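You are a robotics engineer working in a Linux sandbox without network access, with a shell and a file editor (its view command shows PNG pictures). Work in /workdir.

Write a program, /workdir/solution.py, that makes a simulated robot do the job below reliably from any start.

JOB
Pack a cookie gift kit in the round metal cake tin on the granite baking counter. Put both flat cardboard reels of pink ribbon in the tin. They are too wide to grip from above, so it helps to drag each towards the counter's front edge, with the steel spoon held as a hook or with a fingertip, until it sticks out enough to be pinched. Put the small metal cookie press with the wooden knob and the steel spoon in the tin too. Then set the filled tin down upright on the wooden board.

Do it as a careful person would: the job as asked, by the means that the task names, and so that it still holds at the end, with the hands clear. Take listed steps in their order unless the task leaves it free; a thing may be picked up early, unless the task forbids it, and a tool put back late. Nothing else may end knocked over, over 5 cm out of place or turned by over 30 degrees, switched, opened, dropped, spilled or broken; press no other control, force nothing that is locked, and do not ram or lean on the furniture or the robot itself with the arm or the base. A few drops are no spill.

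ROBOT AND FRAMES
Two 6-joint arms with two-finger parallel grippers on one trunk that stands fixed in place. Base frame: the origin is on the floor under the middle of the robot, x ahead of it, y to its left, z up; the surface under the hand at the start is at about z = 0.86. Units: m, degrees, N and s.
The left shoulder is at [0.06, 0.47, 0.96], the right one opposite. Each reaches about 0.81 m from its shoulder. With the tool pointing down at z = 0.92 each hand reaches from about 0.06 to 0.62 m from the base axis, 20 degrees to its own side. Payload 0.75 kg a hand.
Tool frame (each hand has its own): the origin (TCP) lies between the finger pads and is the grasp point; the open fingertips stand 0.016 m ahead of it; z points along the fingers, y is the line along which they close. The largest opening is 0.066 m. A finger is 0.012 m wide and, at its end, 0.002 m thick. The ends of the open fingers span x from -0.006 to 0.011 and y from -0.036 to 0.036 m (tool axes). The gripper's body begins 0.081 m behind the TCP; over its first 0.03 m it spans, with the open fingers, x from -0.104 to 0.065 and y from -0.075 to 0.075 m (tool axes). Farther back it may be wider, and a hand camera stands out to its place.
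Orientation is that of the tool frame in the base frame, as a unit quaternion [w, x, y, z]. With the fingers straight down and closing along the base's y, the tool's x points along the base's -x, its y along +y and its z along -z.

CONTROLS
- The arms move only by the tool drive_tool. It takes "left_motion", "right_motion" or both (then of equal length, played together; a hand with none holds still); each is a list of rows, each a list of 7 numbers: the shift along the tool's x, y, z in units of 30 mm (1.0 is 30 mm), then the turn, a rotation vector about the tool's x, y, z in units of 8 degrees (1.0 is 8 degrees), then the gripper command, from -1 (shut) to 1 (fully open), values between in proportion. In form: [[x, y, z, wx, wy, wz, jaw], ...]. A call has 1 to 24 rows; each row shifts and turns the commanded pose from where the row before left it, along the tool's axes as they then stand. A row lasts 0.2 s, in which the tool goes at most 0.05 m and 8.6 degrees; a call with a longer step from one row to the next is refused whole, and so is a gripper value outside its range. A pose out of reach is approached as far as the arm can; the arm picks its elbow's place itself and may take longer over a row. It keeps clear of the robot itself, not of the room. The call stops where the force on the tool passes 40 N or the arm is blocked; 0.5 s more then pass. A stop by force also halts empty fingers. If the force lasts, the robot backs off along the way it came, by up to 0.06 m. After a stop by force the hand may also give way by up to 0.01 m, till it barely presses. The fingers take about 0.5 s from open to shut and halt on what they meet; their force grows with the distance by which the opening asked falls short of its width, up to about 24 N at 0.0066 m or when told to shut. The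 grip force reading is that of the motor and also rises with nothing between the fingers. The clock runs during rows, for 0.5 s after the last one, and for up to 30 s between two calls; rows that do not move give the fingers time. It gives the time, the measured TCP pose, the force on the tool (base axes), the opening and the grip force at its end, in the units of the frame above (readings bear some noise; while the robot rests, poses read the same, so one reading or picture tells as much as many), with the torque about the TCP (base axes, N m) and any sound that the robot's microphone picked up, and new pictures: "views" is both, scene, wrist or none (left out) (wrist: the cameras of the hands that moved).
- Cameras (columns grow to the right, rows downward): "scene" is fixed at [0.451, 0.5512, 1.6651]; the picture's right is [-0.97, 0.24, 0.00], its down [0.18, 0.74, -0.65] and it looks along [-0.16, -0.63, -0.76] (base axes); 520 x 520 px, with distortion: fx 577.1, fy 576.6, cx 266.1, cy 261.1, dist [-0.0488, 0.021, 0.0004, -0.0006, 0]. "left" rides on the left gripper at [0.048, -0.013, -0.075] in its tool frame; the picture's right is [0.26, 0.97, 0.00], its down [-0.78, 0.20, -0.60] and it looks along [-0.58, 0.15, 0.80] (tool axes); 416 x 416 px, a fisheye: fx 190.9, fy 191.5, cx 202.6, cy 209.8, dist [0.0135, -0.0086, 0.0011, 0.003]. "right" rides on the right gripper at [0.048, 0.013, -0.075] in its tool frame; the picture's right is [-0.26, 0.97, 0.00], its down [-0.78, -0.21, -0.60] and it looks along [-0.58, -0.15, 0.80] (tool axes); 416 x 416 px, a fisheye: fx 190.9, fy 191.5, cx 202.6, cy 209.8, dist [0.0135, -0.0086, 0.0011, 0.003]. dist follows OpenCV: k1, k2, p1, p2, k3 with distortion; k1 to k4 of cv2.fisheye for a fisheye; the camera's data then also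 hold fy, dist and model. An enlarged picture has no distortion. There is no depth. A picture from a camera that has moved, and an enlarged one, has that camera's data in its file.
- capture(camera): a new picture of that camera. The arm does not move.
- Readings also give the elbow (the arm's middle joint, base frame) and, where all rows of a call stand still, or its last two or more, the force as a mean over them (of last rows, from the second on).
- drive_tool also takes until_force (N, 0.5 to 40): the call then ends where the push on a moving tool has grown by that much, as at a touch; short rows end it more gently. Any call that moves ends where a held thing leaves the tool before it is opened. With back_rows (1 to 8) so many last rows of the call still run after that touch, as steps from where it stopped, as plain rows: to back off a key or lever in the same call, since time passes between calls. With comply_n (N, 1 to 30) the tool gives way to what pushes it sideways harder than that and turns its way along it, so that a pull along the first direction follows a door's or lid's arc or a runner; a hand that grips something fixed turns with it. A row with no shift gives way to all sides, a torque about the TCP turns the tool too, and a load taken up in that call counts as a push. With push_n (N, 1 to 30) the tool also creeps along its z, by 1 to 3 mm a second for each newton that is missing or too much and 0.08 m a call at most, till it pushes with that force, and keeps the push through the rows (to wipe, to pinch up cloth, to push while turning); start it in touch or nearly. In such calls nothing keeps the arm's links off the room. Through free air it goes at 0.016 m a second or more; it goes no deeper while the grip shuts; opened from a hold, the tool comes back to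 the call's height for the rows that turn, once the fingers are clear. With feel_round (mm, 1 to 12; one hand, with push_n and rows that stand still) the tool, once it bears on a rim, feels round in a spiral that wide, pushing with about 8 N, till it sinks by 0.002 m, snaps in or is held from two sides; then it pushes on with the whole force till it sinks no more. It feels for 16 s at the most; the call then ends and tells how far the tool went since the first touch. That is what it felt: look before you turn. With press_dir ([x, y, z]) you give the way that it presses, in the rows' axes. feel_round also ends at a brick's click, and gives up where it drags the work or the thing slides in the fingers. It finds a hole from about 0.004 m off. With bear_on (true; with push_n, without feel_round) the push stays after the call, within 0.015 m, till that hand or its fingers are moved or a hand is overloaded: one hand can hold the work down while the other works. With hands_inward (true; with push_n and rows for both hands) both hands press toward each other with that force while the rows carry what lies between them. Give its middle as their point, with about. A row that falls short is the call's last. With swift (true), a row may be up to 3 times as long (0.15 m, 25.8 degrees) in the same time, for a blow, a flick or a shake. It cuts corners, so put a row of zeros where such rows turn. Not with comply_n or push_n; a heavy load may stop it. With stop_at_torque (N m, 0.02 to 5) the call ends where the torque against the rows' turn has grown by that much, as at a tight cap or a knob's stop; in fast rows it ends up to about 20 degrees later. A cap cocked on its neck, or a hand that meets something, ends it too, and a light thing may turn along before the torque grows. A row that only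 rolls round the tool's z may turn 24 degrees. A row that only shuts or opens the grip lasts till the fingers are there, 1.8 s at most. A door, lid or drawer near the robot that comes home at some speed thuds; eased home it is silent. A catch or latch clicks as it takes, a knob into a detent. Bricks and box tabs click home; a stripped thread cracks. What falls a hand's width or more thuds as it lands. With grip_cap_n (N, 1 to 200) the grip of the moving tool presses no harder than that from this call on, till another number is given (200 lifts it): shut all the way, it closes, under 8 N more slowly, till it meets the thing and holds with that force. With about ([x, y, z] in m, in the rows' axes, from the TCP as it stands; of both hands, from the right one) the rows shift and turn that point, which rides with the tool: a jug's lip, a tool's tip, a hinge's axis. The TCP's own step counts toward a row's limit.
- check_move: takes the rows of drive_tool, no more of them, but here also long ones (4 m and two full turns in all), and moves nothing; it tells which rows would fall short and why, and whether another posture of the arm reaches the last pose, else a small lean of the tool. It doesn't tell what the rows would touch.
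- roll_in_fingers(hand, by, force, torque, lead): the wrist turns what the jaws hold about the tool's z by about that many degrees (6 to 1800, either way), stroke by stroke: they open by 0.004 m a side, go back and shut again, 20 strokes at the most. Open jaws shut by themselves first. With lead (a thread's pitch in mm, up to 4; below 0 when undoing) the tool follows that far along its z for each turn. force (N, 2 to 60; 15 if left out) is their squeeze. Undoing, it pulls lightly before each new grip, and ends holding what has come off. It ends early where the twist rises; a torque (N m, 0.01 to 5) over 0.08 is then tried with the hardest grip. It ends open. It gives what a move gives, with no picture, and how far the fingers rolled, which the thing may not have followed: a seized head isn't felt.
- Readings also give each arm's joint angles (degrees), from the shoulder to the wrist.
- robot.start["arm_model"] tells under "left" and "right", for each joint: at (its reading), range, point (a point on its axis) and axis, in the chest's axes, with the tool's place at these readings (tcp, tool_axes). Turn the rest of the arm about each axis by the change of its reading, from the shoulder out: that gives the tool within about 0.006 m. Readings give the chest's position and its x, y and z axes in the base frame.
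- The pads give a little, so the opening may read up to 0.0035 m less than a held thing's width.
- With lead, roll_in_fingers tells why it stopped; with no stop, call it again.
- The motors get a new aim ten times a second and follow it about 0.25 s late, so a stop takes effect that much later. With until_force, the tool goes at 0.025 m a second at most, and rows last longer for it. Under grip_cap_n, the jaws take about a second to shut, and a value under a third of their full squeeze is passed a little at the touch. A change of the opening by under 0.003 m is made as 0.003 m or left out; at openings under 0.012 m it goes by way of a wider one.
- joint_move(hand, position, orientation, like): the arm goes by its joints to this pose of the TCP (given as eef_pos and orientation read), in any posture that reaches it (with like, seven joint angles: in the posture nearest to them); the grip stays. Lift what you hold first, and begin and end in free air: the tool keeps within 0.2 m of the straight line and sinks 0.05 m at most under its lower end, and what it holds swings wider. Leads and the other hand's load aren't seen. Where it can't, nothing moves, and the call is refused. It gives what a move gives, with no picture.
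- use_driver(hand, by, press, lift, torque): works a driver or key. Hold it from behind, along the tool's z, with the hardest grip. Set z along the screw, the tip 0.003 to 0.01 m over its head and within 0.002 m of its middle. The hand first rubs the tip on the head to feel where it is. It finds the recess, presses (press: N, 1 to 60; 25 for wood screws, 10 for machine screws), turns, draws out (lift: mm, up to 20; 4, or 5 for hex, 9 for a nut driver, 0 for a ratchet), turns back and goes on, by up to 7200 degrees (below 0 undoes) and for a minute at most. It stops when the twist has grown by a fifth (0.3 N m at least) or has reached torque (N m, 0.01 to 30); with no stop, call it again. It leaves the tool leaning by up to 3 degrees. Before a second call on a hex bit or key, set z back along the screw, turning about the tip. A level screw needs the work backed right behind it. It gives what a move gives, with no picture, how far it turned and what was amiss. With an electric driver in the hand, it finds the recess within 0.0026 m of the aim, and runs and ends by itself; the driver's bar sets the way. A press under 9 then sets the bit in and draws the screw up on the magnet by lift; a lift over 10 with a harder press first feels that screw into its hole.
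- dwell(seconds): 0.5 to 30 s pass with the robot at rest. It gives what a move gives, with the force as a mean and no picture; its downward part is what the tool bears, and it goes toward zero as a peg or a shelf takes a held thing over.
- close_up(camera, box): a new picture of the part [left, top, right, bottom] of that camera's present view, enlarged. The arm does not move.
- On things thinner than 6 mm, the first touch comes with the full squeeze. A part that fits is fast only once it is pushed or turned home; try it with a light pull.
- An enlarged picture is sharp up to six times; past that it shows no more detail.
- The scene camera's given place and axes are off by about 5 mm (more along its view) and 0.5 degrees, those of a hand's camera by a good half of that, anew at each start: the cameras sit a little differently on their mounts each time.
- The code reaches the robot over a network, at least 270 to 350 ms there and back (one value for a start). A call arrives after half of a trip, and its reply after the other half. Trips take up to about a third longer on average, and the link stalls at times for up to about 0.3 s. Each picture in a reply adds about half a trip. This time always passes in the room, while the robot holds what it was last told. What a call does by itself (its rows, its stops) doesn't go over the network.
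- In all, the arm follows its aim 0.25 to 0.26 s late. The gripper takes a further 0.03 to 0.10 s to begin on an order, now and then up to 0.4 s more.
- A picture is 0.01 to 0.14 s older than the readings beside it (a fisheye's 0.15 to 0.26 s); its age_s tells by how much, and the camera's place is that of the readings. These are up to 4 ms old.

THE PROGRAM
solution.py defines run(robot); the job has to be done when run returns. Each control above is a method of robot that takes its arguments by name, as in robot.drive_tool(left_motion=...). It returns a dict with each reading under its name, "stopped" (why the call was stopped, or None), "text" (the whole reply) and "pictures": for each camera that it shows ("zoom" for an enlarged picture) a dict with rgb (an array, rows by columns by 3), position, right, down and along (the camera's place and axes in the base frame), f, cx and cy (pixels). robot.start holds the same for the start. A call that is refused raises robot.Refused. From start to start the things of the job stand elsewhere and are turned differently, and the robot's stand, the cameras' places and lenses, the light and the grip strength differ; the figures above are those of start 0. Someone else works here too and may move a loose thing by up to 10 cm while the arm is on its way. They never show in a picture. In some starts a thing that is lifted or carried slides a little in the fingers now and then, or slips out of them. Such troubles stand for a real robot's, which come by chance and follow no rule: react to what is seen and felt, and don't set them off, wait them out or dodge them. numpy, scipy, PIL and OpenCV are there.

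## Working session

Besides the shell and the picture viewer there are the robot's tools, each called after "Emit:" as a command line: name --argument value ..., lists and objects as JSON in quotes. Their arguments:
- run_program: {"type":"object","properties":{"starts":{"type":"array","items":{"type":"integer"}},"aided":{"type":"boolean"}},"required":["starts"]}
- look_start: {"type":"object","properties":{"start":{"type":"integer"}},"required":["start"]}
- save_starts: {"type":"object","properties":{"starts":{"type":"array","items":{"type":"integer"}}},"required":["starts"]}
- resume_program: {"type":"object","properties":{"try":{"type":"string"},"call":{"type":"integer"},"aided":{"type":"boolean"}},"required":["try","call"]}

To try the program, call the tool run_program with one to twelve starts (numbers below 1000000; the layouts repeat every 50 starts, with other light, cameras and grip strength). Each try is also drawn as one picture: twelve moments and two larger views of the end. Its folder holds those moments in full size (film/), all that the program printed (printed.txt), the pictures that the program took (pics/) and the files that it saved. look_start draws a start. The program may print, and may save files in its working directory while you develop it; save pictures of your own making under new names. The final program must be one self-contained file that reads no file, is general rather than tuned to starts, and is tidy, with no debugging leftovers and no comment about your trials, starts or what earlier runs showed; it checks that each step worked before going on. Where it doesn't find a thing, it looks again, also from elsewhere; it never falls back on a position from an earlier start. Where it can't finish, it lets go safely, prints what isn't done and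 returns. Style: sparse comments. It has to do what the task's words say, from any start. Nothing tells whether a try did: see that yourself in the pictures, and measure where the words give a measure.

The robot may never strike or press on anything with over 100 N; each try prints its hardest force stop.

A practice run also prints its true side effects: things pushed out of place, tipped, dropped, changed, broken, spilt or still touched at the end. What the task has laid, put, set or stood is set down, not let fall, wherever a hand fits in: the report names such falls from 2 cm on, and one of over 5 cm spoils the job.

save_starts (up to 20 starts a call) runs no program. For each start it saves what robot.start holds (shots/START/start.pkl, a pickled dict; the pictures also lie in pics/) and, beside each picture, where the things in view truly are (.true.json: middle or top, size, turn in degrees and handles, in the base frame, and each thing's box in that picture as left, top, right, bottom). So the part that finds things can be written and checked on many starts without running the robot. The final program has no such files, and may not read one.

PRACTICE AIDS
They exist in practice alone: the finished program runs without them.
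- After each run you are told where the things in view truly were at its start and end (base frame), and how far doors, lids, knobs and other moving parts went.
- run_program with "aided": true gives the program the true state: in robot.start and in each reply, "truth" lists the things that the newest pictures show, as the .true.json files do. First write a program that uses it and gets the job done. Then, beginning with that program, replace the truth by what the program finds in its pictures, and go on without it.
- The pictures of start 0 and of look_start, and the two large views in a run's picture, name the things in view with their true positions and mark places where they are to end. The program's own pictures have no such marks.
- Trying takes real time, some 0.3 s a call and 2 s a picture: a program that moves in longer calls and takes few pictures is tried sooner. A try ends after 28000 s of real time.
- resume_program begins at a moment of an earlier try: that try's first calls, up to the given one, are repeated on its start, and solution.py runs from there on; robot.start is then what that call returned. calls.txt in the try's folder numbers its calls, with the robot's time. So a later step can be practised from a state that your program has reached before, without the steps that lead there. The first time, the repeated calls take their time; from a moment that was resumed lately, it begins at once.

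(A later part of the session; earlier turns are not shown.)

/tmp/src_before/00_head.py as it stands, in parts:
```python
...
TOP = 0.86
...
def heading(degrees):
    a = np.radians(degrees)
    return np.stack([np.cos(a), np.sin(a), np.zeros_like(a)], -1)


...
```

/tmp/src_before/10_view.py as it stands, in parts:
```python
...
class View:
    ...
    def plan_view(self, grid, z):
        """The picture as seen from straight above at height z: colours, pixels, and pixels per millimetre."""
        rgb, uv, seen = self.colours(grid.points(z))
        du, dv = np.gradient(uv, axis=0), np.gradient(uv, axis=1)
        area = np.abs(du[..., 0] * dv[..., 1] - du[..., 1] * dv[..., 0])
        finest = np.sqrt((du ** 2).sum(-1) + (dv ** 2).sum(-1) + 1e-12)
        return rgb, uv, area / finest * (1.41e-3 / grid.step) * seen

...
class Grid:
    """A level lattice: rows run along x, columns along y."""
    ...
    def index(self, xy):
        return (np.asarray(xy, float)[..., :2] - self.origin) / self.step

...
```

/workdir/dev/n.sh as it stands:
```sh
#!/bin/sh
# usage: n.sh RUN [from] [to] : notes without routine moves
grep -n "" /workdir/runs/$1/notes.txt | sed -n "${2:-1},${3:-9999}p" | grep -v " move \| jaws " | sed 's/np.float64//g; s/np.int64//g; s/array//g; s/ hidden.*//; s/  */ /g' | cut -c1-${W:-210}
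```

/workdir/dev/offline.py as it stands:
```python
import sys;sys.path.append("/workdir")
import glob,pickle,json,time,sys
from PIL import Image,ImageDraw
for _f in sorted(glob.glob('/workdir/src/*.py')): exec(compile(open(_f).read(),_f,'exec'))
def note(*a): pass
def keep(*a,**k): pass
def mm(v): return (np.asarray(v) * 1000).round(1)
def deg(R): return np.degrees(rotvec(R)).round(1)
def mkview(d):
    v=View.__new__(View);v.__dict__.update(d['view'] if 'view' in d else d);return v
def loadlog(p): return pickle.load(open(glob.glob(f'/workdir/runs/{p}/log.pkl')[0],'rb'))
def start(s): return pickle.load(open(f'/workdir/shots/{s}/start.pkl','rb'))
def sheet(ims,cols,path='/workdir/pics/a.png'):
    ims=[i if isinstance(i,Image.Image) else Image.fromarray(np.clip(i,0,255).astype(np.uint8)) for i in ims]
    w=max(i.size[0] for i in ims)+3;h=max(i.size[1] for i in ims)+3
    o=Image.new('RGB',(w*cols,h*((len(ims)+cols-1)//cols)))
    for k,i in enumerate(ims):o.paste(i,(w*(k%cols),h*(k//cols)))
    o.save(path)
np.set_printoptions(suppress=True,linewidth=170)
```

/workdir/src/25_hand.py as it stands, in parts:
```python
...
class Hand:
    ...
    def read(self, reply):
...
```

```bash
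cd /workdir && W=260 sh dev/n.sh 013_start7 | grep -v " look " | head -60; cat dev/show.py dev/tr.py
```

```text
1:right camera [ 49.2 11.7 -74.9] 1.0464916
2:left camera [ 53.9 -15.3 -77.7] 0.904246
18:edge (np.float32(1.2155014), poly1d([-0.002, 0.228]))
19:survey [-0.002 0.228] [('tin', ([ 0.4472, -0.1535]), 0.47, 0), ('board', ([0.4555, 0.17 ]), 1.5, 0), ('press', ([0.3982, 0.0299]), (0.21), 0), ('spoon', ([0.3002, 0.115 ]), 2.19, -86), ('reel', ([ 0.2625, -0.0633]), (0.29), 0), ('reel', ([ 0.2799, -0.1796])
20:right camera [ 49.2 11.7 -74.6] 1.1398523
21:left camera [ 53.8 -15.3 -77.6] 1.0020095
22:===== both reels in the tin
23:slide 0.022 [[0.2625, -0.0633], [0.2401, -0.0633]] 1.7
26: seen tin [ 0.4476 -0.154 ] 0 0.02 gone 0.6
27: seen reel [ 0.2624 -0.0635] 0 0.61 gone 0.3
28: seen reel [ 0.2811 -0.1768] 0 0.23 gone 3.0
29: seen press [ 0.2606 -0.0482] 0 0.21 gone 158.3
30:MOVED the press has moved
31:===== both reels in the tin
32:slide 0.041 [[0.2811, -0.1768], [0.2404, -0.1768]] -16.7
35: seen tin [ 0.4494 -0.1535] 0 0.06 gone 2.2
36: seen reel [ 0.2621 -0.0639] 0 0.34 gone 0.5
37: seen reel [ 0.2806 -0.1774] 0 0.61 gone 0.8
38: seen press [ 0.2669 -0.0631] 0 0.2 gone 16.1
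47: seen tin [ 0.4479 -0.1533] 0 0.02 gone 0.7
48: seen reel [ 0.2429 -0.1777] 0 0.5 gone 0.5
49: seen reel [ 0.2626 -0.064 ] 0 0.28 gone 0.5
50:===== both reels in the tin
51:slide 0.003 [[0.2429, -0.1777], [0.2404, -0.1777]] 21.5
52:lay ((0), 27.48241129963809, 10) 13.6
55: seen reel [ 0.241 -0.1783] 0 0.24 gone 1.9
56: seen reel [ 0.2604 -0.066 ] 0 0.09 gone 3.2
64:held [ 3.3 0. 35.3]
65:lay ((0), 27.48241129963809, 10) 13.6
68: seen tin [ 0.4475 -0.1554] 0 0.17 gone 1.9
69:held [ 3.9 0. 33. ]
79: seen tin [ 0.448 -0.1539] 0 0.56 gone 0.9
80: seen reel [ 0.4599 -0.1486] 0 0.5 gone 4.3
81:===== both reels in the tin
82:slide 0.096 [[0.2624, -0.0635], [0.2402, -0.1035]] 1.7
83:TROUBLE no room for a fingertip on the reel
100:survey [-0.002 0.228] [('tin', ([ 0.4478, -0.1535]), 0.53, 0), ('board', ([0.457, 0.17 ]), 1.56, 0), ('press', ([0.3981, 0.03 ]), (0.21), 0), ('spoon', ([0.2989, 0.1169]), 2.17, -87), ('reel', ([ 0.4582, -0.1489]), (0.34), 0), ('reel', ([ 0.2624, -0.0633])
101:===== both reels in the tin
102:slide 0.022 [[0.2624, -0.0633], [0.2401, -0.0633]] 1.8
105: seen tin [ 0.4472 -0.1542] 0 0.02 gone 0.9
106: seen reel [ 0.2622 -0.0633] 0 0.6 gone 0.1
107: seen reel [ 0.4581 -0.1475] 0 0.1 gone 1.4
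108: seen press [ 0.2612 -0.0473] 0 0.22 gone 157.3
109: seen spoon [0.2976 0.111 ] -88 1.49 gone 6.1
110:MOVED the press has moved
111:===== both reels in the tin
112:slide 0.096 [[0.2622, -0.0633], [0.2402, -0.1033]] 1.9
113:TROUBLE no room for a fingertip on the reel
132:survey [-0.002 0.228] [('tin', ([ 0.4482, -0.1535]), 0.51, 0), ('board', ([0.456, 0.17 ]), 1.56, 0), ('press', ([0.3985, 0.0298]), (0.2), 0), ('spoon', ([0.2995, 0.1141]), 2.18, -86), ('reel', ([ 0.4581, -0.1491]), (0.34), 0), ('reel', ([ 0.2624, -0.0632])
133:===== both reels in the tin
134:slide 0.022 [[0.2624, -0.0632], [0.2401, -0.0632]] 1.8
137: seen tin [ 0.4476 -0.1538] 0 0.02 gone 0.6
138: seen reel [ 0.2624 -0.0635] 0 0.61 gone 0.3
139: seen reel [ 0.4579 -0.1482] 0 0.1 gone 0.9
140: seen press [ 0.2609 -0.0476] 0 0.22 gone 157.9
141:MOVED the press has moved
142:===== both reels in the tin
143:slide 0.096 [[0.2624, -0.0635], [0.2402, -0.1035]] 1.7
144:TROUBLE no room for a fingertip on the reel
163:survey [-0.002 0.228] [('tin', ([ 0.4478, -0.1532]), 0.5, 0), ('board', ([0.4575, 0.17 ]), 1.56, 0), ('press', ([0.3983, 0.0298]), (0.21), 0), ('spoon', ([0.2992, 0.1149]), 2.17, -86), ('reel', ([ 0.4581, -0.1491]), (0.34), 0), ('reel', ([ 0.2625, -0.0634]
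exec(open('/workdir/dev/offline.py').read())
L=loadlog(sys.argv[1]); ims=[]
for k in map(int,sys.argv[2:]):
    v=mkview(L[k]); im=v.rgb.copy()
    c,_=cv2.findContours(v.usable,cv2.RETR_LIST,cv2.CHAIN_APPROX_NONE); cv2.drawContours(im,c,-1,(0,255,0),1)
    cv2.putText(im,str(k),(3,14),0,0.5,(255,255,0)); ims.append(im)
sheet(ims,min(4,len(ims)))
exec(open('/workdir/dev/offline.py').read())
L=loadlog(sys.argv[1]); names=sys.argv[2].split(',')
for k in (map(int,sys.argv[3:]) if len(sys.argv)>3 else range(len(L))):
    t=L[k].get('truth') or []
    print(k,[(x['name'].split()[-1],x['centre'],x.get('yaw'),x.get('tilt')) for x in t if any(n in x['name'] for n in names)])
```

```bash
cd /workdir && for s in 8 10; do echo "--- $s"; grep -n -B3 -A2 "STOPPED" runs/013_start$s/notes.txt | cut -c1-420; done
```

```text
--- 8
51-right look 10 127 pos [ 0.2062 -0.3191  0.9314] surprise [-0.1 -0.6 -0.1] [0.2 0.  0.1] hidden [-5.4 10.7  3.7] [ 1.4 -1.1  2.1]
52-held [ 0.5  0.  36.1]
53-lay (np.int64(0), 24.488573806660106, 10) 13.6
54:right STOPPED None [-1.7 12.5 -6.9] 0.022 [('stopped', None), ('time', 78.5), ('right hand out of reach, approached as far as the arm can', "row 2 (row 2: the arm would meet the robot's body; short by 0.019 m and 0.0 degrees)"), ("right joints allow a turn about the tool's z of", [0.0, -30.0])]
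55-right move [ 0.4834 -0.1752  1.011 ] err [-299.1 -166.5  -67.2] [  9.8 -33.9 -24.2] F [-1.7 12.5 -6.9] w 0.022 33.1
56-TROUBLE the right arm stopped: fell short
--- 10
154-right move [ 0.4581 -0.0907  0.91  ] err [0.1 1.1 1. ] [ 0.1 -0.2  0. ] F [4.3 3.  3.5] w 0.0 25.0
155-right move [ 0.4581 -0.0907  0.897 ] err [1.1 0.2 4.9] [ 0.3 -0.4  0.1] F [11.2 11.4 14. ] w 0.0 24.5
156-right move [ 0.4821 -0.0829  0.897 ] err [0.3 0.9 4.9] [ 0.4 -0.2 -0.1] F [-21.7 -17.9  -1.8] w 0.0 24.6
157:right STOPPED None [-8.8 -7.8 -1.4] 0.0 [('stopped', None), ('time', 225.1), ('right hand out of reach, approached as far as the arm can', 'row 7 (row 7: the arm is stretched; short by 0.007 m and 1.0 degrees)'), ("right joints allow a turn about the tool's z of", [100.0, -240.0])]
158-right move [ 0.4824 -0.082   0.9619] err [ 3.   1.1 -5.5] [ 0.4 -0.1 -0.8] F [-8.8 -7.8 -1.4] w 0.0 25.4
159-TROUBLE the right arm stopped: fell short
```

```bash
cd /workdir && grep -n " look " runs/013_start7/notes.txt | sed -n 7,9p | cut -c1-100; python3 dev/show.py 013_start7 7 8 && sed -n 40,60p runs/013_start8/notes.txt | cut -c1-200; sed -n 145,162p runs/013_start10/notes.txt | cut -c1-200
```

```text
25:right look 7 168 pos [ 0.2739 -0.065   0.9538] surprise [-0.1 -1.5 -1.8] [-0.2 -0.1 -0.2] hidden 
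34:right look 8 156 pos [ 0.2949 -0.1759  0.9588] surprise [-0.3 -0.4  0.4] [ 0.1  0.1 -0.1] hidden 
46:right look 9 125 pos [ 0.2565 -0.1809  0.9615] surprise [-0.2 -0.  -0.3] [-0.1 -0.   0.1] hidden 
lay (np.int64(0), 24.488573806660106, 10) 13.6
right move [ 0.1611 -0.3182  0.9465] err [ 3.2 -0.9  0. ] [-0.3 -0.9 -0.3] F [1.  2.7 4.1] w 0.0659 0.0
right look 9 160 pos [ 0.1624 -0.3209  0.9454] surprise [-1.5 -1.7 -1.3] [-0.4  0.5 -0.1] hidden [-5.4 11.1  3.8] [ 1.6 -1.2  1.9]
  seen reel [ 0.2304 -0.3215] 0 0.23 gone 1.0
  seen reel [ 0.3177 -0.139 ] 0 0.04 gone 4.9
right jaws 0.064 w 0.0659 0.0 pos [ 0.1626 -0.3213  0.9453] F [1.1 2.7 3.3]
right move [ 0.1794 -0.3182  0.8934] err [-0.   1.1  2.3] [-0.2 -0.4  0.1] F [-4.7  2.   7.6] w 0.0659 0.0
right move [ 0.1794 -0.3182  0.8934] err [ 0.   0.7 -1.2] [-0.1  0.   0.1] F [-3.9  4.5  3.2] w 0.0659 0.0
right move [ 0.2068 -0.3182  0.8812] err [-0.8 -0.1  0.8] [0.  0.3 0.2] F [-3.4  3.8  6.9] w 0.0659 0.1
right jaws 0 w 0.0248 32.9 pos [ 0.2072 -0.3186  0.8823] F [-2.8 -1.4  8.1]
right move [ 0.2068 -0.3182  0.9312] err [-0.5 -0.7 -0.2] [1.1 0.4 0. ] F [  2.4   0.1 -12.9] w 0.022 33.0
right look 10 127 pos [ 0.2062 -0.3191  0.9314] surprise [-0.1 -0.6 -0.1] [0.2 0.  0.1] hidden [-5.4 10.7  3.7] [ 1.4 -1.1  2.1]
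held [ 0.5  0.  36.1]
lay (np.int64(0), 24.488573806660106, 10) 13.6
right STOPPED None [-1.7 12.5 -6.9] 0.022 [('stopped', None), ('time', 78.5), ('right hand out of reach, approached as far as the arm can', "row 2 (row 2: the arm would meet the robot's body; short by
right move [ 0.4834 -0.1752  1.011 ] err [-299.1 -166.5  -67.2] [  9.8 -33.9 -24.2] F [-1.7 12.5 -6.9] w 0.022 33.1
TROUBLE the right arm stopped: fell short
lay (np.int64(97), 24.28339749582843, 30) 45.1
right move [ 0.3266 -0.2826  1.0087] err [-1.4 -5.2 -4.5] [-0.2  0.7  0.6] F [-8.4 -4.9 -6. ] w 0.022 32.7
right move [ 0.3266 -0.2826  0.9987] err [ 1.2 -0.2  0.4] [ 0.5  0.2 -0.2] F [ 1.3 -0.4  7.8] w 0.022 33.3
right RESYNC [ 1.56420369  0.28513528 -0.6839968  -2.1487332   0.35574194  2.84617646]
  seen press [0.4445 0.0098] 0 0.27 gone 2.5
===== the press in the tin
right move [ 0.4581 -0.0904  0.961 ] err [-2.5  0.4 -4.9] [-0.5  0.8  0.6] F [-20.4 -17.9  -6.8] w 0.066 0.1
right look 25 155 pos [ 0.4553 -0.0891  0.956 ] surprise [-0.4  0.9 -0.2] [ 0.  -0.8 -0. ] hidden [-0.6  3.1  0.4] [-1.4 -1.9 -1.2]
  seen tin [ 0.4654 -0.1244] 0 0.22 gone 0.8
  seen reel [ 0.4555 -0.0892] 0 0.49 gone 0.4
  seen reel [ 0.4958 -0.1557] 0 0.27 gone 1.1
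  seen press [0.4443 0.0098] 0 0.48 gone 0.2
right jaws 0 w 0.0 24.6 pos [ 0.4558 -0.0889  0.956 ] F [-1.5 -1.9  2.7]
right move [ 0.4581 -0.0907  0.91  ] err [0.1 1.1 1. ] [ 0.1 -0.2  0. ] F [4.3 3.  3.5] w 0.0 25.0
right move [ 0.4581 -0.0907  0.897 ] err [1.1 0.2 4.9] [ 0.3 -0.4  0.1] F [11.2 11.4 14. ] w 0.0 24.5
right move [ 0.4821 -0.0829  0.897 ] err [0.3 0.9 4.9] [ 0.4 -0.2 -0.1] F [-21.7 -17.9  -1.8] w 0.0 24.6
right STOPPED None [-8.8 -7.8 -1.4] 0.0 [('stopped', None), ('time', 225.1), ('right hand out of reach, approached as far as the arm can', 'row 7 (row 7: the arm is stretched; short by 0.007 m and 1.0
right move [ 0.4824 -0.082   0.9619] err [ 3.   1.1 -5.5] [ 0.4 -0.1 -0.8] F [-8.8 -7.8 -1.4] w 0.0 25.4
TROUBLE the right arm stopped: fell short
right jaws 0.018 w 0.018 0.1 pos [ 0.4853 -0.081   0.956 ] F [-5.7 -4.7 -1.9]
right move [ 0.4743 -0.091   0.97  ] err [-0.7 -0.5 -4.8] [-0.5  0.8  0.1] F [24.8 21.9  5.8] w 0.018 0.0
right jaws 0.066 w 0.066 0.1 pos [ 0.4735 -0.0919  0.965 ] F [25.3 23.   5.5]
```

View /workdir/pics/a.png

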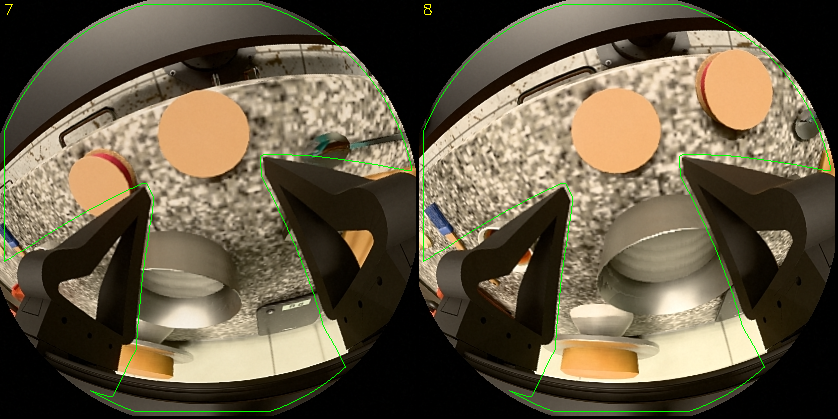

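```bash
cd /workdir && W=330 sh dev/n.sh 013_start8 | grep -v " look " | sed -n '/the spoon in the tin/,$p' | head -50
```

```text
274:===== the spoon in the tin
275:spoon down right (0.018, 0, 0) 16.0 14.6 [ 0. 0.98 -0.21]
276:spoon right (0.018, 0, 0)
279: seen spoon [0.2382 0.0974] -86 1.9 gone 1.0
287:spoon down right (0.018, 0, 0) 16.0 14.6 [ 0. 0.98 -0.21]
290: seen tin [ 0.476 -0.1799] 0 0.23 gone 0.6
291: seen press [ 0.4345 -0.187 ] 0 0.41 gone 0.5
300: seen tin [ 0.4755 -0.1795] 0 0.42 gone 0.6
301: seen reel [ 0.5143 -0.2039] 0 0.35 gone 0.7
302: seen press [ 0.433 -0.1869] 0 0.36 gone 1.5
303: spoon in tin 0.53 90 90
304:===== the tin on the board
308: seen board [0.446 0.1101] -1 1.45 gone 5.5
309: seen reel [ 0.513 -0.2007] 0 0.05 gone 3.4
310: seen press [ 0.4339 -0.1847] 0 0.04 gone 2.4
311:goals [[0.43, 0.1], [0.422, 0.1], [0.43, 0.11]] [(4.6), (4.5), (-5.0), (-5.0), (-5.0), (-5.0)]
312:carry right (-145.0431714893528, 90, 0) [ 0.33 -0.07] 0
316: seen tin [ 0.4755 -0.1795] 0 0.38 gone 0.0
317: seen reel [ 0.5142 -0.2038] 0 0.29 gone 0.2
318: seen press [ 0.4341 -0.1871] 0 0.44 gone 1.1
321: seen tin [ 0.4761 -0.1791] 0 0.1 gone 0.7
322: seen press [ 0.4334 -0.1868] 0 0.43 gone 0.7
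330:swing (4, 3) 0.4
339: seen tin [ 0.3295 -0.07 ] 0 0.4 gone 0.5
340: seen reel [ 0.3645 -0.0894] 0 0.25 gone 6.4
341: seen press [ 0.2876 -0.0773] 0 0.42 gone 0.4
342:===== the tin on the board
346: seen board [0.4459 0.109 ] 1 1.44 gone 1.1
347: seen tin [ 0.328 -0.0699] 0 0.03 gone 1.5
348: seen reel [ 0.3642 -0.0884] 0 0.1 gone 1.1
349:goals [[0.422, 0.099], [0.43, 0.099], [0.422, 0.109]] [(6.4), (6.3), (-3.6), (-3.7), (-5.0), (-5.0)]
350:carry left (116.50986112792991, 90, 0) [0.42210822 0.09859951] 60
353: seen tin [ 0.3285 -0.0691] 0 0.35 gone 1.4
354: seen reel [ 0.3619 -0.0881] 0 0.25 gone 2.9
355: seen press [ 0.2873 -0.0763] 0 0.43 gone 1.0
358: seen tin [ 0.3289 -0.0697] 0 0.06 gone 0.8
359: seen reel [ 0.3667 -0.0902] 0 0.21 gone 5.2
368:swing (12, -8) 0.08
372: board shows 54 0 0 629
379: seen tin [0.4095 0.067 ] 0 0.18 gone 34.0
380: seen reel [0.4487 0.0533] 0 0.32 gone 36.3
381: seen press [0.3791 0.0332] 0 0.25 gone 17.0
384: seen tin [0.4099 0.0684] 0 0.12 gone 1.5
385: seen reel [0.4493 0.0534] 0 0.2 gone 0.6
386: seen press [0.3788 0.0342] 0 0.22 gone 1.0
387: board shows 136 0 24 1137
388:===== the tin on the board
391: seen tin [0.4081 0.0681] 0 0.18 gone 1.8
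392: seen reel [0.448 0.0543] 0 0.23 gone 1.6
393: seen press [0.3783 0.0339] 0 0.16 gone 0.5
```

```bash
cd /workdir && sed -n '/the spoon in the tin/,$p' runs/013_start9/notes.txt | sed 's/np.float64//g; s/np.int64//g; s/array//g; s/ hidden.*//; s/  */ /g' | awk '/TROUBLE/{print; skip=1; next} /=====/{skip=0} !skip' | cut -c1-200 | head -90
```

```text
===== the spoon in the tin
carry right (-142.87983186327529, 90, 0) [ 0.46 -0.02] 0
right move [ 0.4318 -0.1543 1.0216] err [-3. 2.6 0.1] [-0. -0. 0.] F [-17.6 -16.3 -10. ] w 0.0658 0.0
right look 29 126 pos [ 0.4298 -0.1515 1.0223] surprise [0.1 0.1 0.3] [-0. -0.1 0. ]
 seen tin [ 0.4469 -0.175 ] 0 0.41 gone 2.0
 seen reel [ 0.4633 -0.1331] 0 0.32 gone 1.1
 seen reel [ 0.477 -0.2082] 0 0.37 gone 1.4
 seen press [ 0.4016 -0.1765] 0 0.32 gone 0.7
right move [ 0.3793 -0.2299 0.962 ] err [ 2.8 -2.1 3.4] [0.5 0.1 0.5] F [14.7 11.3 1.8] w 0.0658 0.0
right look 30 136 pos [ 0.3827 -0.232 0.9646] surprise [ 0.3 0.8 -0.7] [-0.1 0.2 -0.1]
 seen tin [ 0.4478 -0.1748] 0 0.12 gone 1.0
 seen reel [ 0.4634 -0.1325] 0 0.27 gone 0.5
 seen press [ 0.4024 -0.1764] 0 0.42 gone 0.8
right jaws 0.024 w 0.0237 0.0 pos [ 0.3828 -0.2324 0.9649] F [11.4 6.8 2. ]
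right move [ 0.3793 -0.2299 0.947 ] err [ 1. 0.5 -1.4] [-0.2 -0. -0.2] F [4.1 1.7 7. ] w 0.0237 0.0
right move [ 0.3793 -0.2299 0.902 ] err [-0.8 0.4 -0.3] [-0. -0.2 0.1] F [3.2 2.2 7.1] w 0.0237 0.1
right jaws 0 w 0.0034 25.8 pos [ 0.3777 -0.2287 0.9009] F [-1.9 -0.9 4.9]
right move [ 0.3778 -0.2311 0.9259] err [-1.9 -1.3 -3.7] [-0.4 0.4 0. ] F [14.1 11.4 -1.8] w 0.003 25.9
right move [ 0.3778 -0.2311 0.9259] err [-0.7 -0.8 -1. ] [-0. 0.4 -0.3] F [ -2. 0. -12.6] w 0.003 26.2
right look 31 91 pos [ 0.3787 -0.2324 0.9241] surprise [ 1.3 -0.6 -1.5] [0.3 0.9 0. ]
swing (-4, 0) 0.48
right move [ 0.391 -0.0759 0.9259] err [ 0.3 -1.4 -1.1] [-0.4 -0.3 0.2] F [-12. -17.5 -6.1] w 0.003 26.2
right move [ 0.3926 -0.0748 0.901 ] err [-0.5 -0.2 -1.5] [ 0.2 -0. 0.1] F [-16.2 -17.8 -1.6] w 0.0032 25.6
right jaws 0.024 w 0.024 0.1 pos [ 0.3927 -0.075 0.8975] F [-13.4 -17.8 -4. ]
right move [ 0.3926 -0.0748 0.962 ] err [ 0.1 -1.3 -7.5] [-0.4 0.5 -0. ] F [-1.5 -3. -9.6] w 0.024 0.0
right jaws 0.066 w 0.0659 0.1 pos [ 0.3927 -0.0753 0.958 ] F [-3.1 -4. -8.7]
right move [ 0.4378 -0.0611 1.0206] err [-0.7 -0.1 -5. ] [-0.2 0.5 0.2] F [-19. -22.1 -10.2] w 0.0659 0.0
right look 32 86 pos [ 0.4372 -0.0599 1.0188] surprise [-0.5 0.9 2.3] [-0.3 -0.9 0.1]
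 seen tin [ 0.4575 -0.0185] 0 0.35 gone 2.9
 seen reel [ 0.4871 -0.0491] 0 0.23 gone 5.0
 seen reel [0.4713 0.0237] 0 0.23 gone 5.3
 seen press [ 0.4139 -0.0207] 0 0.41 gone 1.8
===== the spoon in the tin
spoon down left (0.018, -12, 0) 13.1 14.7 [-0.33 0.92 -0.21]
spoon left (0.018, -12, 0)
right move [ 0.1 -0.27 1.12] err [ 1.3 -3.1 5.2] [ 1.7 -0.8 -0.6] F [2.7 9.9 7.9] w 0.0659 0.1
left move [0.2819 0.2267 0.9533] err [0.3 0.9 1.1] [-0.5 -0.1 -0.4] F [-7.5 6.7 0.3] w 0.0659 0.1
left look 33 145 pos [0.2819 0.2288 0.9538] surprise [-0.9 2.2 -0.9] [ 0.6 0.4 -0. ]
 seen spoon [0.2868 0.1881] 95 1.76 gone 2.2
left jaws 0.026 w 0.0259 0.1 pos [0.2824 0.2286 0.9534] F [-9.4 7.6 -2.8]
left move [0.2844 0.2154 0.8897] err [-1.7 -0.6 -0.4] [0.3 0.1 0.3] F [ 1.5 -0.8 6.6] w 0.0259 0.0
left move [0.2846 0.2123 0.873 ] err [-0.9 -0.6 5.9] [-0.4 -0. -0.2] F [-4.4 6.5 23.7] w 0.025 0.1
left STOPPED stopped in row 1 (left hand): the force on the tool passed its limit at 40 N (the readings are from after the stop); the commanded pose is now the measured one [ 1.4 -0.7 -0.8] 0.0187 [('
left jaws 0 w 0.0187 0.1 pos [0.2864 0.211 0.879 ] F [ 1.4 -0.7 -0.8]
TROUBLE the spoon is not in the fingers
===== the spoon in the tin
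spoon down left (0.018, -12, 0) 13.1 14.7 [-0.17 0.96 -0.21]
spoon left (0.018, -12, 0)
right move [ 0.1 -0.27 1.12] err [-0. -3. 0.7] [ 1.2 -0.2 -0.1] F [2.7 8.2 7.3] w 0.0659 0.0
left move [0.282 0.2307 0.9533] err [-0.3 5.5 -0.6] [0.1 0.9 0.2] F [-9.7 7.9 -1.2] w 0.0656 0.0
left look 40 142 pos [0.2825 0.2365 0.9522] surprise [ 0.4 1.2 -0.4] [0.5 0.4 0. ]
 seen spoon [0.2868 0.1881] 95 1.91 gone 2.2
left jaws 0.026 w 0.0256 0.0 pos [0.2837 0.236 0.9528] F [-7.2 3.8 2.3]
left move [0.2844 0.2154 0.8897] err [-0.8 -0.2 0.7] [ 0.1 -0.1 0.3] F [ 1.5 -1. 7.2] w 0.0256 0.1
left move [0.2846 0.2123 0.873 ] err [2.1 0.8 6.2] [-0.3 -0.6 -0.4] F [-1.1 7.4 30.1] w 0.0266 2.3
left STOPPED stopped in row 1 (left hand): the force on the tool passed its limit at 52 N (the readings are from after the stop); the commanded pose is now the measured one [ 3.6 -4.4 -1.7] 0.0221 [('
left jaws 0 w 0.0221 0.1 pos [0.2855 0.2111 0.8792] F [ 3.6 -4.4 -1.7]
TROUBLE the spoon is not in the fingers
===== the spoon in the tin
spoon down left (0.018, -12, 0) 13.1 14.7 [-0.33 0.92 -0.21]
spoon left (0.018, -12, 0)
right move [ 0.1 -0.27 1.12] err [ 0.7 -6.2 -1.3] [ 1. -0.6 -0.1] F [3.1 9.2 8.2] w 0.0659 0.0
left move [0.2802 0.2301 0.9533] err [-5.8 3.6 -0.8] [ 0.4 1.1 -0.2] F [-9.1 8.5 -1.4] w 0.0659 0.0
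left look 47 144 pos [0.2756 0.233 0.952 ] surprise [ 0.3 0.2 -0.2] [0.5 0.5 0.2]
 seen spoon [0.287 0.1851] 95 1.86 gone 5.2
left jaws 0.026 w 0.0259 0.0 pos [0.2766 0.2321 0.9523] F [-4.5 5.4 1.8]
left move [0.2846 0.2124 0.8897] err [-0.6 0.9 -0.6] [-0. -0.1 0.4] F [ 1.3 -1.1 7.2] w 0.0259 0.1
left move [0.2849 0.2093 0.873 ] err [ 2. -2.6 11.7] [-1.4 -0.8 -0. ] F [-7.4 10.7 26.3] w 0.0261 0.2
left jaws 0 w 0.0 19.3 pos [0.2862 0.2035 0.8842] F [-8.5 7.9 22.9]
TROUBLE the spoon is not in the fingers
===== the spoon in the tin
spoon down right (-0.02, 12, 0) 13.1 16.1 [ 0.33 0.92 -0.21]
spoon right (-0.02, 12, 0)
right move [0.3009 0.0859 0.9545] err [ 2.5 1.1 -2.5] [-0.4 0.1 -0.5] F [-13.4 -30.3 -7.3] w 0.0659 0.1
right RESYNC [ 0.05524418 -3.52567762 4.39861962 0.74016875 -2.10342622 -0.42241996]
right look 54 144 pos [0.3035 0.0877 0.9508] surprise [ 0.1 0.3 -1.2] [ 0.2 -0.1 -0. ]
 seen tin [ 0.4577 -0.0182] 0 0.05 gone 1.5
 seen spoon [0.2977 0.1207] 93 1.84 gone 2.3
right jaws 0.026 w 0.0259 0.1 pos [0.3022 0.0897 0.9508] F [-14.5 -30.6 -6.7]
right move [0.2988 0.0972 0.8909] err [-1. 0.8 1.2] [-0.1 0. 0.2] F [3. 3.7 5.7] w 0.0259 0.1
right move [0.2987 0.1004 0.8743] err [-1.8 -0.4 5.2] [ 0.3 0.5 -0. ] F [ 9.1 18. 15.8] w 0.0254 0.1
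right jaws 0 w 0.0077 26.3 pos [0.3007 0.1 0.8796] F [2.9 0.2 8.7]
right move [0.2987 0.1004 0.9013] err [ -0.9 -2.8 -12. ] [-0.6 0.5 0. ] F [-10. -21.7 -6.2] w 0.0077 26.2
right look 55 204 pos [0.2976 0.0977 0.8894] surprise [-0.1 0.1 -0.3] [-0.1 0.1 0.1]
spoon down right (-0.02, 12, 0) 13.1 16.1 [ 0.33 0.92 -0.21]
right move [ 0.4307 -0.0529 1.0005] err [-3. 0. -3.3] [ 0.4 0.1 -0.1] F [-20.8 -24.2 -10.7] w 0.0077 26.0
right look 56 115 pos [ 0.4281 -0.0534 0.9987] surprise [ 0.3 -0.2 1. ] [-0.1 -0.1 -0.1]
 seen tin [ 0.4584 -0.0184] 0 0.03 gone 0.8
 seen reel [ 0.488 -0.0741] 0 0.14 gone 24.6
right move [ 0.4307 -0.0529 0.9905] err [-0.1 -0.4 2.5] [-0.1 -0.2 0.2] F [4.5 4.2 7.8] w 0.0077 26.3
```

```bash
cd /workdir && python3 dev/tr.py 013_start9 spoon 33 40 47 54 55 && python3 - <<'EOF'
exec(open('/workdir/dev/offline.py').read())
L=loadlog('013_start9'); ims=[]
print([t for t in L[33]['truth'] if 'spoon' in t['name']])
for k,xy in ((33,(0.2868,0.1881)),(47,(0.287,0.1851)),(54,(0.2977,0.1207))):
    v=mkview(L[k]); g=Grid(0.24,0.34,xy[1]-0.12,xy[1]+0.12,0.0003)
    rgb,_,_=v.plan_view(g,TOP+0.004); im=np.clip(rgb,0,255).astype(np.uint8).copy()
    for s in (-0.095,0,0.018,0.035,0.095):
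        i,j=g.index(np.array(xy)+s*heading(95)[:2]); cv2.circle(im,(int(j),int(i)),3,(255,0,0),-1)
    ims.append(im)
sheet(ims,1)
EOF
```

```text
33 [('spoon', [0.28, 0.182, 0.863], 94.0, 1)]
40 [('spoon', [0.28, 0.182, 0.863], 95.0, 1)]
47 [('spoon', [0.279, 0.179, 0.863], 95.0, 1)]
54 [('spoon', [0.292, 0.116, 0.863], 94.0, 1)]
55 [('spoon', [0.291, 0.114, 0.873], 94.0, 1)]
[{'name': 'table spoon', 'centre': [0.28, 0.182, 0.863], 'size': [0.19, 0.04, 0.006], 'yaw': 94.0, 'tilt': 1, 'foot_top_z': [0.858, 0.867]}]
```

View /workdir/pics/a.png

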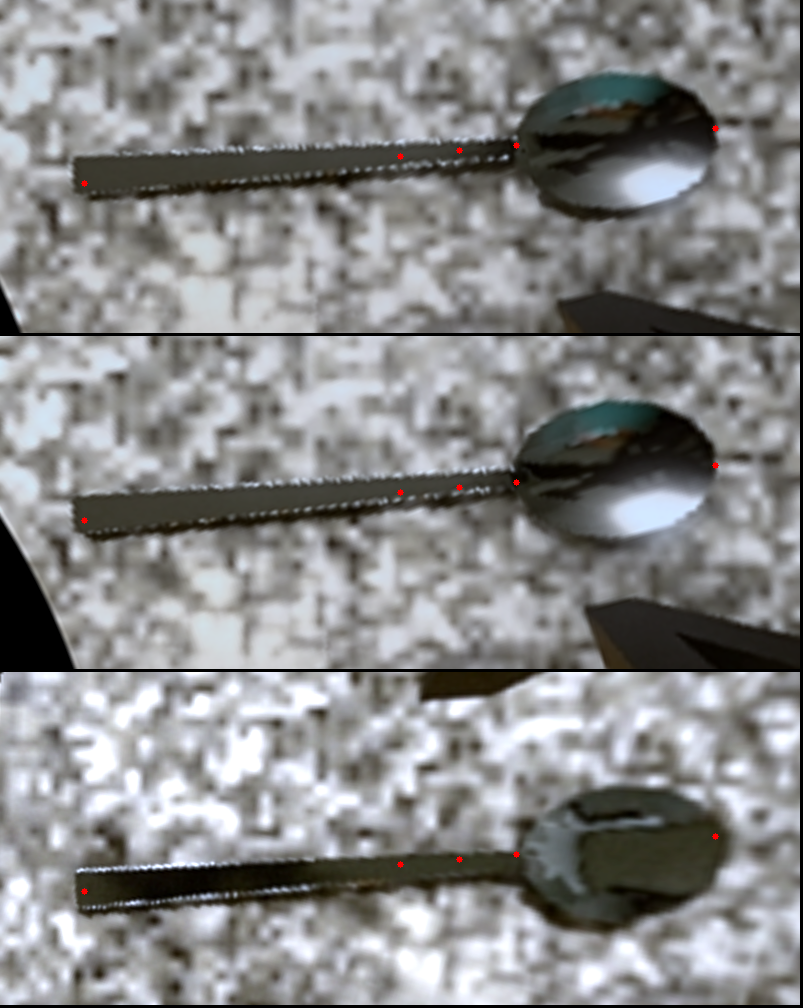

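```bash
cd /workdir && cat > dev/m.sh <<'EOF'
#!/bin/sh
# usage: m.sh RUN PATTERN : notes from the pattern on, without the surveys' looks
sed -n "/$2/,\$p" /workdir/runs/$1/notes.txt | sed 's/np.float64//g; s/np.int64//g; s/array//g; s/ hidden.*//; s/  */ /g' | awk '/TROUBLE/{print; skip=1; next} /=====|^survey/{skip=0} !skip' | cut -c1-${W:-190}
EOF
sh dev/m.sh 013_start11 "the spoon in the tin" | grep -v "seen reel\|seen press" | head -70; sh dev/m.sh 013_start9 "spoon right" | grep "spoon\|TROU\|survey"
```

```text
===== the spoon in the tin
carry right (-144.6348660136806, 90, 0) [ 0.33 -0.1 ] 0
right move [ 0.5056 -0.1735 1.0202] err [ 0.3 -1.5 0.5] [-0.3 0.2 -0.1] F [-25.5 -15.3 -12.1] w 0.0658 0.1
right look 34 147 pos [ 0.5071 -0.1746 1.0213] surprise [ 0.4 -0.1 0.3] [-0. 0.1 0.1]
 seen tin [ 0.4781 -0.1733] 0 0.54 gone 0.1
right move [ 0.4089 -0.2261 0.962 ] err [0. 1.1 1.1] [0.2 0. 0.5] F [16.8 10.1 1.1] w 0.0658 0.0
right look 35 148 pos [ 0.4084 -0.2252 0.9621] surprise [-0.1 0.2 -1. ] [-0.4 -0.2 -0.1]
 seen tin [ 0.4783 -0.1735] 0 0.17 gone 0.2
right jaws 0.024 w 0.0241 0.1 pos [ 0.408 -0.2252 0.9623] F [ 8.4 5.3 -2.1]
right move [ 0.4089 -0.2261 0.947 ] err [-1.7 1.3 2.8] [ 0.2 -0.3 0.3] F [1.7 1.9 5.8] w 0.0241 0.1
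right move [ 0.4089 -0.2261 0.947 ] err [-0.7 -0.2 -1.2] [-0.1 0.1 -0.1] F [-14. -8.2 -3.2] w 0.0241 0.1
right move [ 0.4089 -0.2261 0.902 ] err [-0.3 -1.4 -1. ] [ 0.2 0.4 -0.2] F [3.3 3. 6.5] w 0.0241 0.0
right jaws 0 w 0.0035 32.0 pos [ 0.4088 -0.228 0.9002] F [-10.1 -5.3 1.5]
right move [ 0.4073 -0.2273 0.9259] err [ 0.2 -2.5 -7.1] [-0.6 1.1 -0.1] F [16.3 10.7 -3.3] w 0.0032 32.2
right move [ 0.4073 -0.2273 0.9259] err [ 0.4 -1.4 0.2] [ 0.1 0.1 -0.1] F [16.6 9.1 -3.6] w 0.0032 32.1
right look 36 101 pos [ 0.4077 -0.2293 0.9259] surprise [ 0.3 -0.3 -0.9] [ 0. 0.1 -0. ]
swing (-1, 3) 0.37
right move [ 0.2592 -0.1539 0.9259] err [-0.2 1.4 2.1] [ 0.4 -0.9 -0.2] F [ 7. 11.9 -5.6] w 0.0032 32.3
right move [ 0.2592 -0.1539 0.9259] err [-0.8 0.4 1. ] [0.3 0.1 0.2] F [ -7.3 -10.3 -3.5] w 0.0032 32.1
right move [ 0.2608 -0.1528 0.901 ] err [-0.1 0.9 1.2] [ 0.2 -0.4 -0.2] F [ -9.4 -11.7 -1. ] w 0.0032 32.0
right jaws 0.024 w 0.0241 0.0 pos [ 0.2605 -0.1515 0.9015] F [-5. -5.7 1.4]
right move [ 0.2608 -0.1528 0.962 ] err [ 0.4 -0.2 -0.3] [-0.1 -0.3 -0.1] F [ 0.1 0.3 -9.9] w 0.0241 0.0
right jaws 0.066 w 0.0658 0.2 pos [ 0.2608 -0.1526 0.9628] F [ 1. 2. -8.2]
right move [ 0.3299 -0.1275 1.0202] err [-0.6 -0.2 -0.6] [-0.3 0.1 0.2] F [-11.6 -12.7 -7.1] w 0.0658 0.0
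right look 37 137 pos [ 0.3293 -0.1264 1.0213] surprise [-1. 0.4 0.6] [-0.1 -0.1 0. ]
 seen tin [ 0.3272 -0.0969] 0 0.51 gone 4.2
===== the spoon in the tin
TROUBLE the spoon is out of reach
survey [-0.01 0.216] [('tin', ([ 0.3272, -0.0964]), 0.41, 0), ('board', ([0.4445, 0.117 ]), 1.55, 0), ('press', ([ 0.2865, -0.1119]), (0.28), 0), ('spoon', ([0.2936, 0.0263]), 1.7, 180), ('r
===== the spoon in the tin
spoon down left (0.018, -12, 0) 16.0 14.7 [ 0. 0.98 -0.21]
spoon left (0.018, -12, 0)
right move [ 0.1 -0.27 1.12] err [-0.3 0.8 6.4] [ 0.5 -0.5 -0.3] F [3.3 9.1 6.7] w 0.0658 0.1
left move [0.2527 0.0265 0.9533] err [ 2.4 1.3 -8. ] [1. 0.5 0.2] F [-7.3 18.6 -4.6] w 0.0661 0.1
left look 43 122 pos [0.255 0.0268 0.9443] surprise [-0.5 -0.4 -0.9] [0.2 0.9 0.1]
 seen tin [ 0.3267 -0.098 ] 0 0.07 gone 1.7
 seen spoon [0.2933 0.0268] 180 1.57 gone 0.6
left jaws 0.026 w 0.0259 0.1 pos [0.2556 0.0266 0.9444] F [-0.8 -1.6 2.8]
left move [0.266 0.027 0.8897] err [-0. 2. 0.4] [ 0.4 -0. -0.3] F [ 1.2 -4.1 6.4] w 0.0259 0.0
left move [0.266 0.027 0.8897] err [ 0.3 -0.1 -2.1] [0.2 0.1 0.2] F [-6.5 17.1 0.6] w 0.0259 0.1
left move [0.266 0.027 0.8897] err [-0.6 -0.2 -2.8] [0.2 0.2 0.2] F [ 8.3 -20.2 -2.8] w 0.0259 0.1
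left move [0.2691 0.027 0.873 ] err [-0.5 -1.1 5.5] [-0.5 -0.2 -0.3] F [ 0.5 -6.1 11. ] w 0.0262 1.4
left jaws 0 w 0.0059 32.4 pos [0.27 0.0271 0.8788] F [-2.4 4. 9. ]
left move [0.2691 0.027 0.9 ] err [ 0.4 -0.6 -1.4] [-0.1 -0. -0.2] F [ -1.3 2. -10.2] w 0.0059 32.0
left look 44 109 pos [0.27 0.0262 0.8989] surprise [ 0.5 0.2 -0.6] [-0. 0.1 0. ]
spoon down left (0.018, -12, 0) 16.0 14.7 [ 0. 0.98 -0.21]
left move [ 0.3272 -0.0966 0.9898] err [1.4 1.4 2.5] [-0.2 0.2 0.2] F [-14.7 27.6 -8.1] w 0.0059 32.1
left look 45 101 pos [ 0.3298 -0.098 0.993 ] surprise [ 0.4 -1.3 0.3] [ 0.5 -0.6 0. ]
 seen tin [ 0.3271 -0.0973] 0 0.2 gone 0.9
left STOPPED stopped in row 1 (left hand): the force on the tool passed its limit at 40 N (the readings are from after the stop); the commanded pose is now the measured one [-16.2 28.2 -7.5]
left move [ 0.3272 -0.0966 0.9798] err [ 0. 0. -4.6] [ 0.9 0. -0.4] F [-16.2 28.2 -7.5] w 0.0059 32.5
TROUBLE the left arm stopped: stopped in row 1 (left hand): the force on the tool passed its limit at 40 N (the readings are from after the stop); the commanded pose is now the measured one
survey [-0.01 0.216] [('tin', ([ 0.3271, -0.0964]), 0.37, 0), ('board', ([0.4445, 0.117 ]), 1.55, 0), ('press', ([ 0.2864, -0.112 ]), (0.28), 0), ('spoon', ([0.2966, 0.0272]), 1.7, 178), ('r
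===== the spoon in the tin
spoon down left (0.018, -12, 0) 16.0 14.7 [ 0. 0.98 -0.21]
spoon left (0.018, -12, 0)
right move [ 0.1 -0.27 1.12] err [-0.5 -2.3 1.5] [ 0.9 -0.5 -0. ] F [4.3 9.6 7.4] w 0.0658 0.1
left move [0.2557 0.0284 0.9533] err [-1.6 0.6 -7.8] [1.2 0.8 0.2] F [-7.1 17.8 -3.5] w 0.0661 0.0
left look 51 120 pos [0.2546 0.0277 0.9451] surprise [-0.4 -0.7 -0.7] [0.2 1. 0.1]
 seen tin [ 0.3266 -0.0979] 0 0.08 gone 1.5
 seen spoon [0.2926 0.0263] 178 1.55 gone 4.1
left jaws 0.026 w 0.0259 0.1 pos [0.2554 0.0277 0.9454] F [-3.1 7.4 1.3]
left move [0.2652 0.0272 0.8897] err [0.6 0.9 1.3] [ 0.4 0. -0. ] F [ 1.5 -3.3 5.2] w 0.0259 0.1
left move [0.2683 0.0271 0.873 ] err [-0.4 -1.2 5.5] [ 0. -0.2 0.2] F [-1.6 -3.7 19.8] w 0.0259 0.0
left jaws 0 w 0.0059 31.7 pos [0.2695 0.0254 0.8785] F [-1.1 -1. 14.2]
left move [0.2683 0.0271 0.9 ] err [ 0. 0.1 -4.5] [ 0.3 0. -0.1] F [ 0.1 1. -10. ] w 0.0059 32.1
left look 52 96 pos [0.2687 0.0267 0.8959] surprise [ 0.3 -0.1 -1. ] [0.2 0. 0.1]
spoon down left (0.018, -12, 0) 16.0 14.7 [ 0. 0.98 -0.21]
left move [ 0.3271 -0.0967 0.9898] err [ 3.1 -2.2 -2.3] [-0. 0. 0.3] F [-15.2 29.7 -8.1] w 0.0059 31.6
left RESYNC [-0.03361605 -2.94987286 3.064228 0.21823026 -1.35654191 -0.58111446]
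spoon right (-0.02, 12, 0)
 seen spoon [0.2977 0.1207] 93 1.84 gone 2.3
spoon down right (-0.02, 12, 0) 13.1 16.1 [ 0.33 0.92 -0.21]
 spoon in tin 0.21 70 70
TROUBLE the spoon does not show in the tin
survey [0.006 0.226] [('tin', ([ 0.4582, -0.0174]), 0.14, 0), ('board', ([0.457, 0.16 ]), 1.55, 0), ('press', ([ 0.4143, -0.0204]), (0.15), 0), ('spoon', ([ 0.4374, -0.0356]), 0, 70), ('reel
```

```bash
cd /workdir && sh dev/m.sh 013_start12 "MOVED" | grep "=====\|TROUBLE\|MOVED\|^spoon\|seen spoon\|survey\|carry\|STOPPED\|swing" | head -50; python3 dev/tr.py 013_start12 spoon,press | awk '{$1="";print}' | uniq | head -20
```

```text
MOVED the spoon has moved
===== the press in the tin
 seen spoon [0.3495 0.0241] -4 1.58 gone 0.1
MOVED the press has moved
===== the press in the tin
===== the spoon in the tin
carry right (-142.16431911380903, 90, 0) [ 0.32 -0.1 ] 0
swing (1, 1) 0.39
===== the spoon in the tin
TROUBLE the spoon is out of reach
survey [0.006 0.21 ] [('tin', ([ 0.3205, -0.0998]), 0.23, 0), ('board', ([0.4365, 0.115 ]), 1.47, -1), ('press', ([ 0.2765, -0.1095]), (0.23), 0), ('spoon', ([0.2897, 0.0295]), 1.69, 178), (
===== the spoon in the tin
spoon down left (0.018, -12, 0) 16.0 14.7 [ 0. 0.98 -0.21]
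spoon left (0.018, -12, 0)
 seen spoon [0.2902 0.0276] -179 1.62 gone 1.9
spoon down left (0.018, -12, 0) 16.0 14.7 [ 0. 0.98 -0.21]
left STOPPED stopped in row 1 (left hand): the force on the tool passed its limit at 40 N (the readings are from after the stop); the commanded pose is now the measured one [-18.1 28.5 -8.7]
TROUBLE the left arm stopped: stopped in row 1 (left hand): the force on the tool passed its limit at 40 N (the readings are from after the stop); the commanded pose is now the measured one
survey [0.006 0.21 ] [('tin', ([ 0.32 , -0.1003]), 0.22, 0), ('board', ([0.4365, 0.115 ]), 1.47, -1), ('press', ([ 0.2766, -0.1097]), (0.24), 0), ('spoon', ([0.2932, 0.0278]), 1.75, -180), (
===== the spoon in the tin
spoon down left (0.018, -12, 0) 16.0 14.7 [ 0. 0.98 -0.21]
spoon left (0.018, -12, 0)
 seen spoon [0.2923 0.0257] -178 1.59 gone 2.3
spoon down left (0.018, -12, 0) 16.0 14.7 [ 0. 0.98 -0.21]
left STOPPED stopped in row 3 (left hand): the force on the tool passed its limit at 40 N (the readings are from after the stop); the commanded pose is now the measured one [-14. 22.6 -7.9] 
TROUBLE the left arm stopped: stopped in row 3 (left hand): the force on the tool passed its limit at 40 N (the readings are from after the stop); the commanded pose is now the measured one
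survey [0.006 0.21 ] [('tin', ([ 0.3201, -0.1 ]), 0.23, 0), ('board', ([0.437, 0.115]), 1.48, 0), ('press', ([ 0.2765, -0.1095]), (0.24), 0), ('spoon', ([0.2934, 0.0248]), 1.68, -179), ('ree
===== the spoon in the tin
spoon down left (0.018, -22, 0) 16.0 14.1 [ 0. 0.98 -0.21]
spoon left (0.018, -22, 0)
 seen spoon [0.2904 0.0226] -178 1.76 gone 3.6
spoon down left (0.018, -22, 0) 16.0 14.1 [ 0. 0.98 -0.21]
===== the tin on the board
carry left (129.37281743513938, 90, 0) [0.417 0.105] 30
swing (1, -6) 0.12
 [('press', [0.393, -0.03, 0.88], 90.0, 0), ('spoon', [0.3, 0.02, 0.863], 180.0, 1)]
 []
 [('press', [0.393, -0.03, 0.88], 90.0, 0), ('spoon', [0.3, 0.02, 0.863], 180.0, 1)]
 [('press', [0.308, -0.077, 0.88], 87.0, 0), ('spoon', [0.3, 0.02, 0.863], 180.0, 1)]
 [('press', [0.307, -0.076, 0.908], 87.0, 0), ('spoon', [0.3, 0.02, 0.863], 180.0, 1)]
 [('press', [0.429, -0.176, 0.961], 57.0, 1), ('spoon', [0.3, 0.02, 0.863], 180.0, 1)]
 [('press', [0.43, -0.178, 0.883], 57.0, 0), ('spoon', [0.3, 0.02, 0.863], 180.0, 1)]
 [('press', [0.427, -0.179, 0.91], 59.0, 2), ('spoon', [0.3, 0.02, 0.863], 180.0, 1)]
 [('press', [0.291, -0.119, 0.883], 59.0, 0), ('spoon', [0.3, 0.02, 0.863], 180.0, 1)]
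 [('press', [0.291, -0.119, 0.883], 59.0, 0), ('spoon', [0.299, 0.021, 0.88], -179.0, 1)]
 [('press', [0.291, -0.119, 0.883], 59.0, 0), ('spoon', [0.334, -0.134, 0.977], 91.0, 10)]
 [('press', [0.291, -0.119, 0.883], 59.0, 0), ('spoon', [0.303, 0.018, 0.863], -179.0, 1)]
 [('press', [0.291, -0.119, 0.883], 59.0, 0), ('spoon', [0.303, 0.018, 0.886], -178.0, 1)]
 [('press', [0.291, -0.119, 0.883], 59.0, 0), ('spoon', [0.332, -0.133, 0.984], 91.0, 11)]
 [('press', [0.291, -0.119, 0.883], 59.0, 0), ('spoon', [0.304, 0.016, 0.863], -178.0, 1)]
 [('press', [0.291, -0.119, 0.883], 59.0, 0), ('spoon', [0.305, 0.015, 0.879], -178.0, 2)]
 [('press', [0.291, -0.119, 0.883], 59.0, 0), ('spoon', [0.333, -0.14, 0.968], 90.0, 9)]
 [('press', [0.291, -0.119, 0.883], 59.0, 0), ('spoon', [0.332, -0.14, 0.909], 90.0, 13)]
 [('press', [0.289, -0.113, 0.914], 59.0, 5), ('spoon', [0.331, -0.134, 0.937], 91.0, 9)]
 [('press', [0.392, 0.072, 0.918], 88.0, 4), ('spoon', [0.439, 0.074, 0.941], 120.0, 10)]
```

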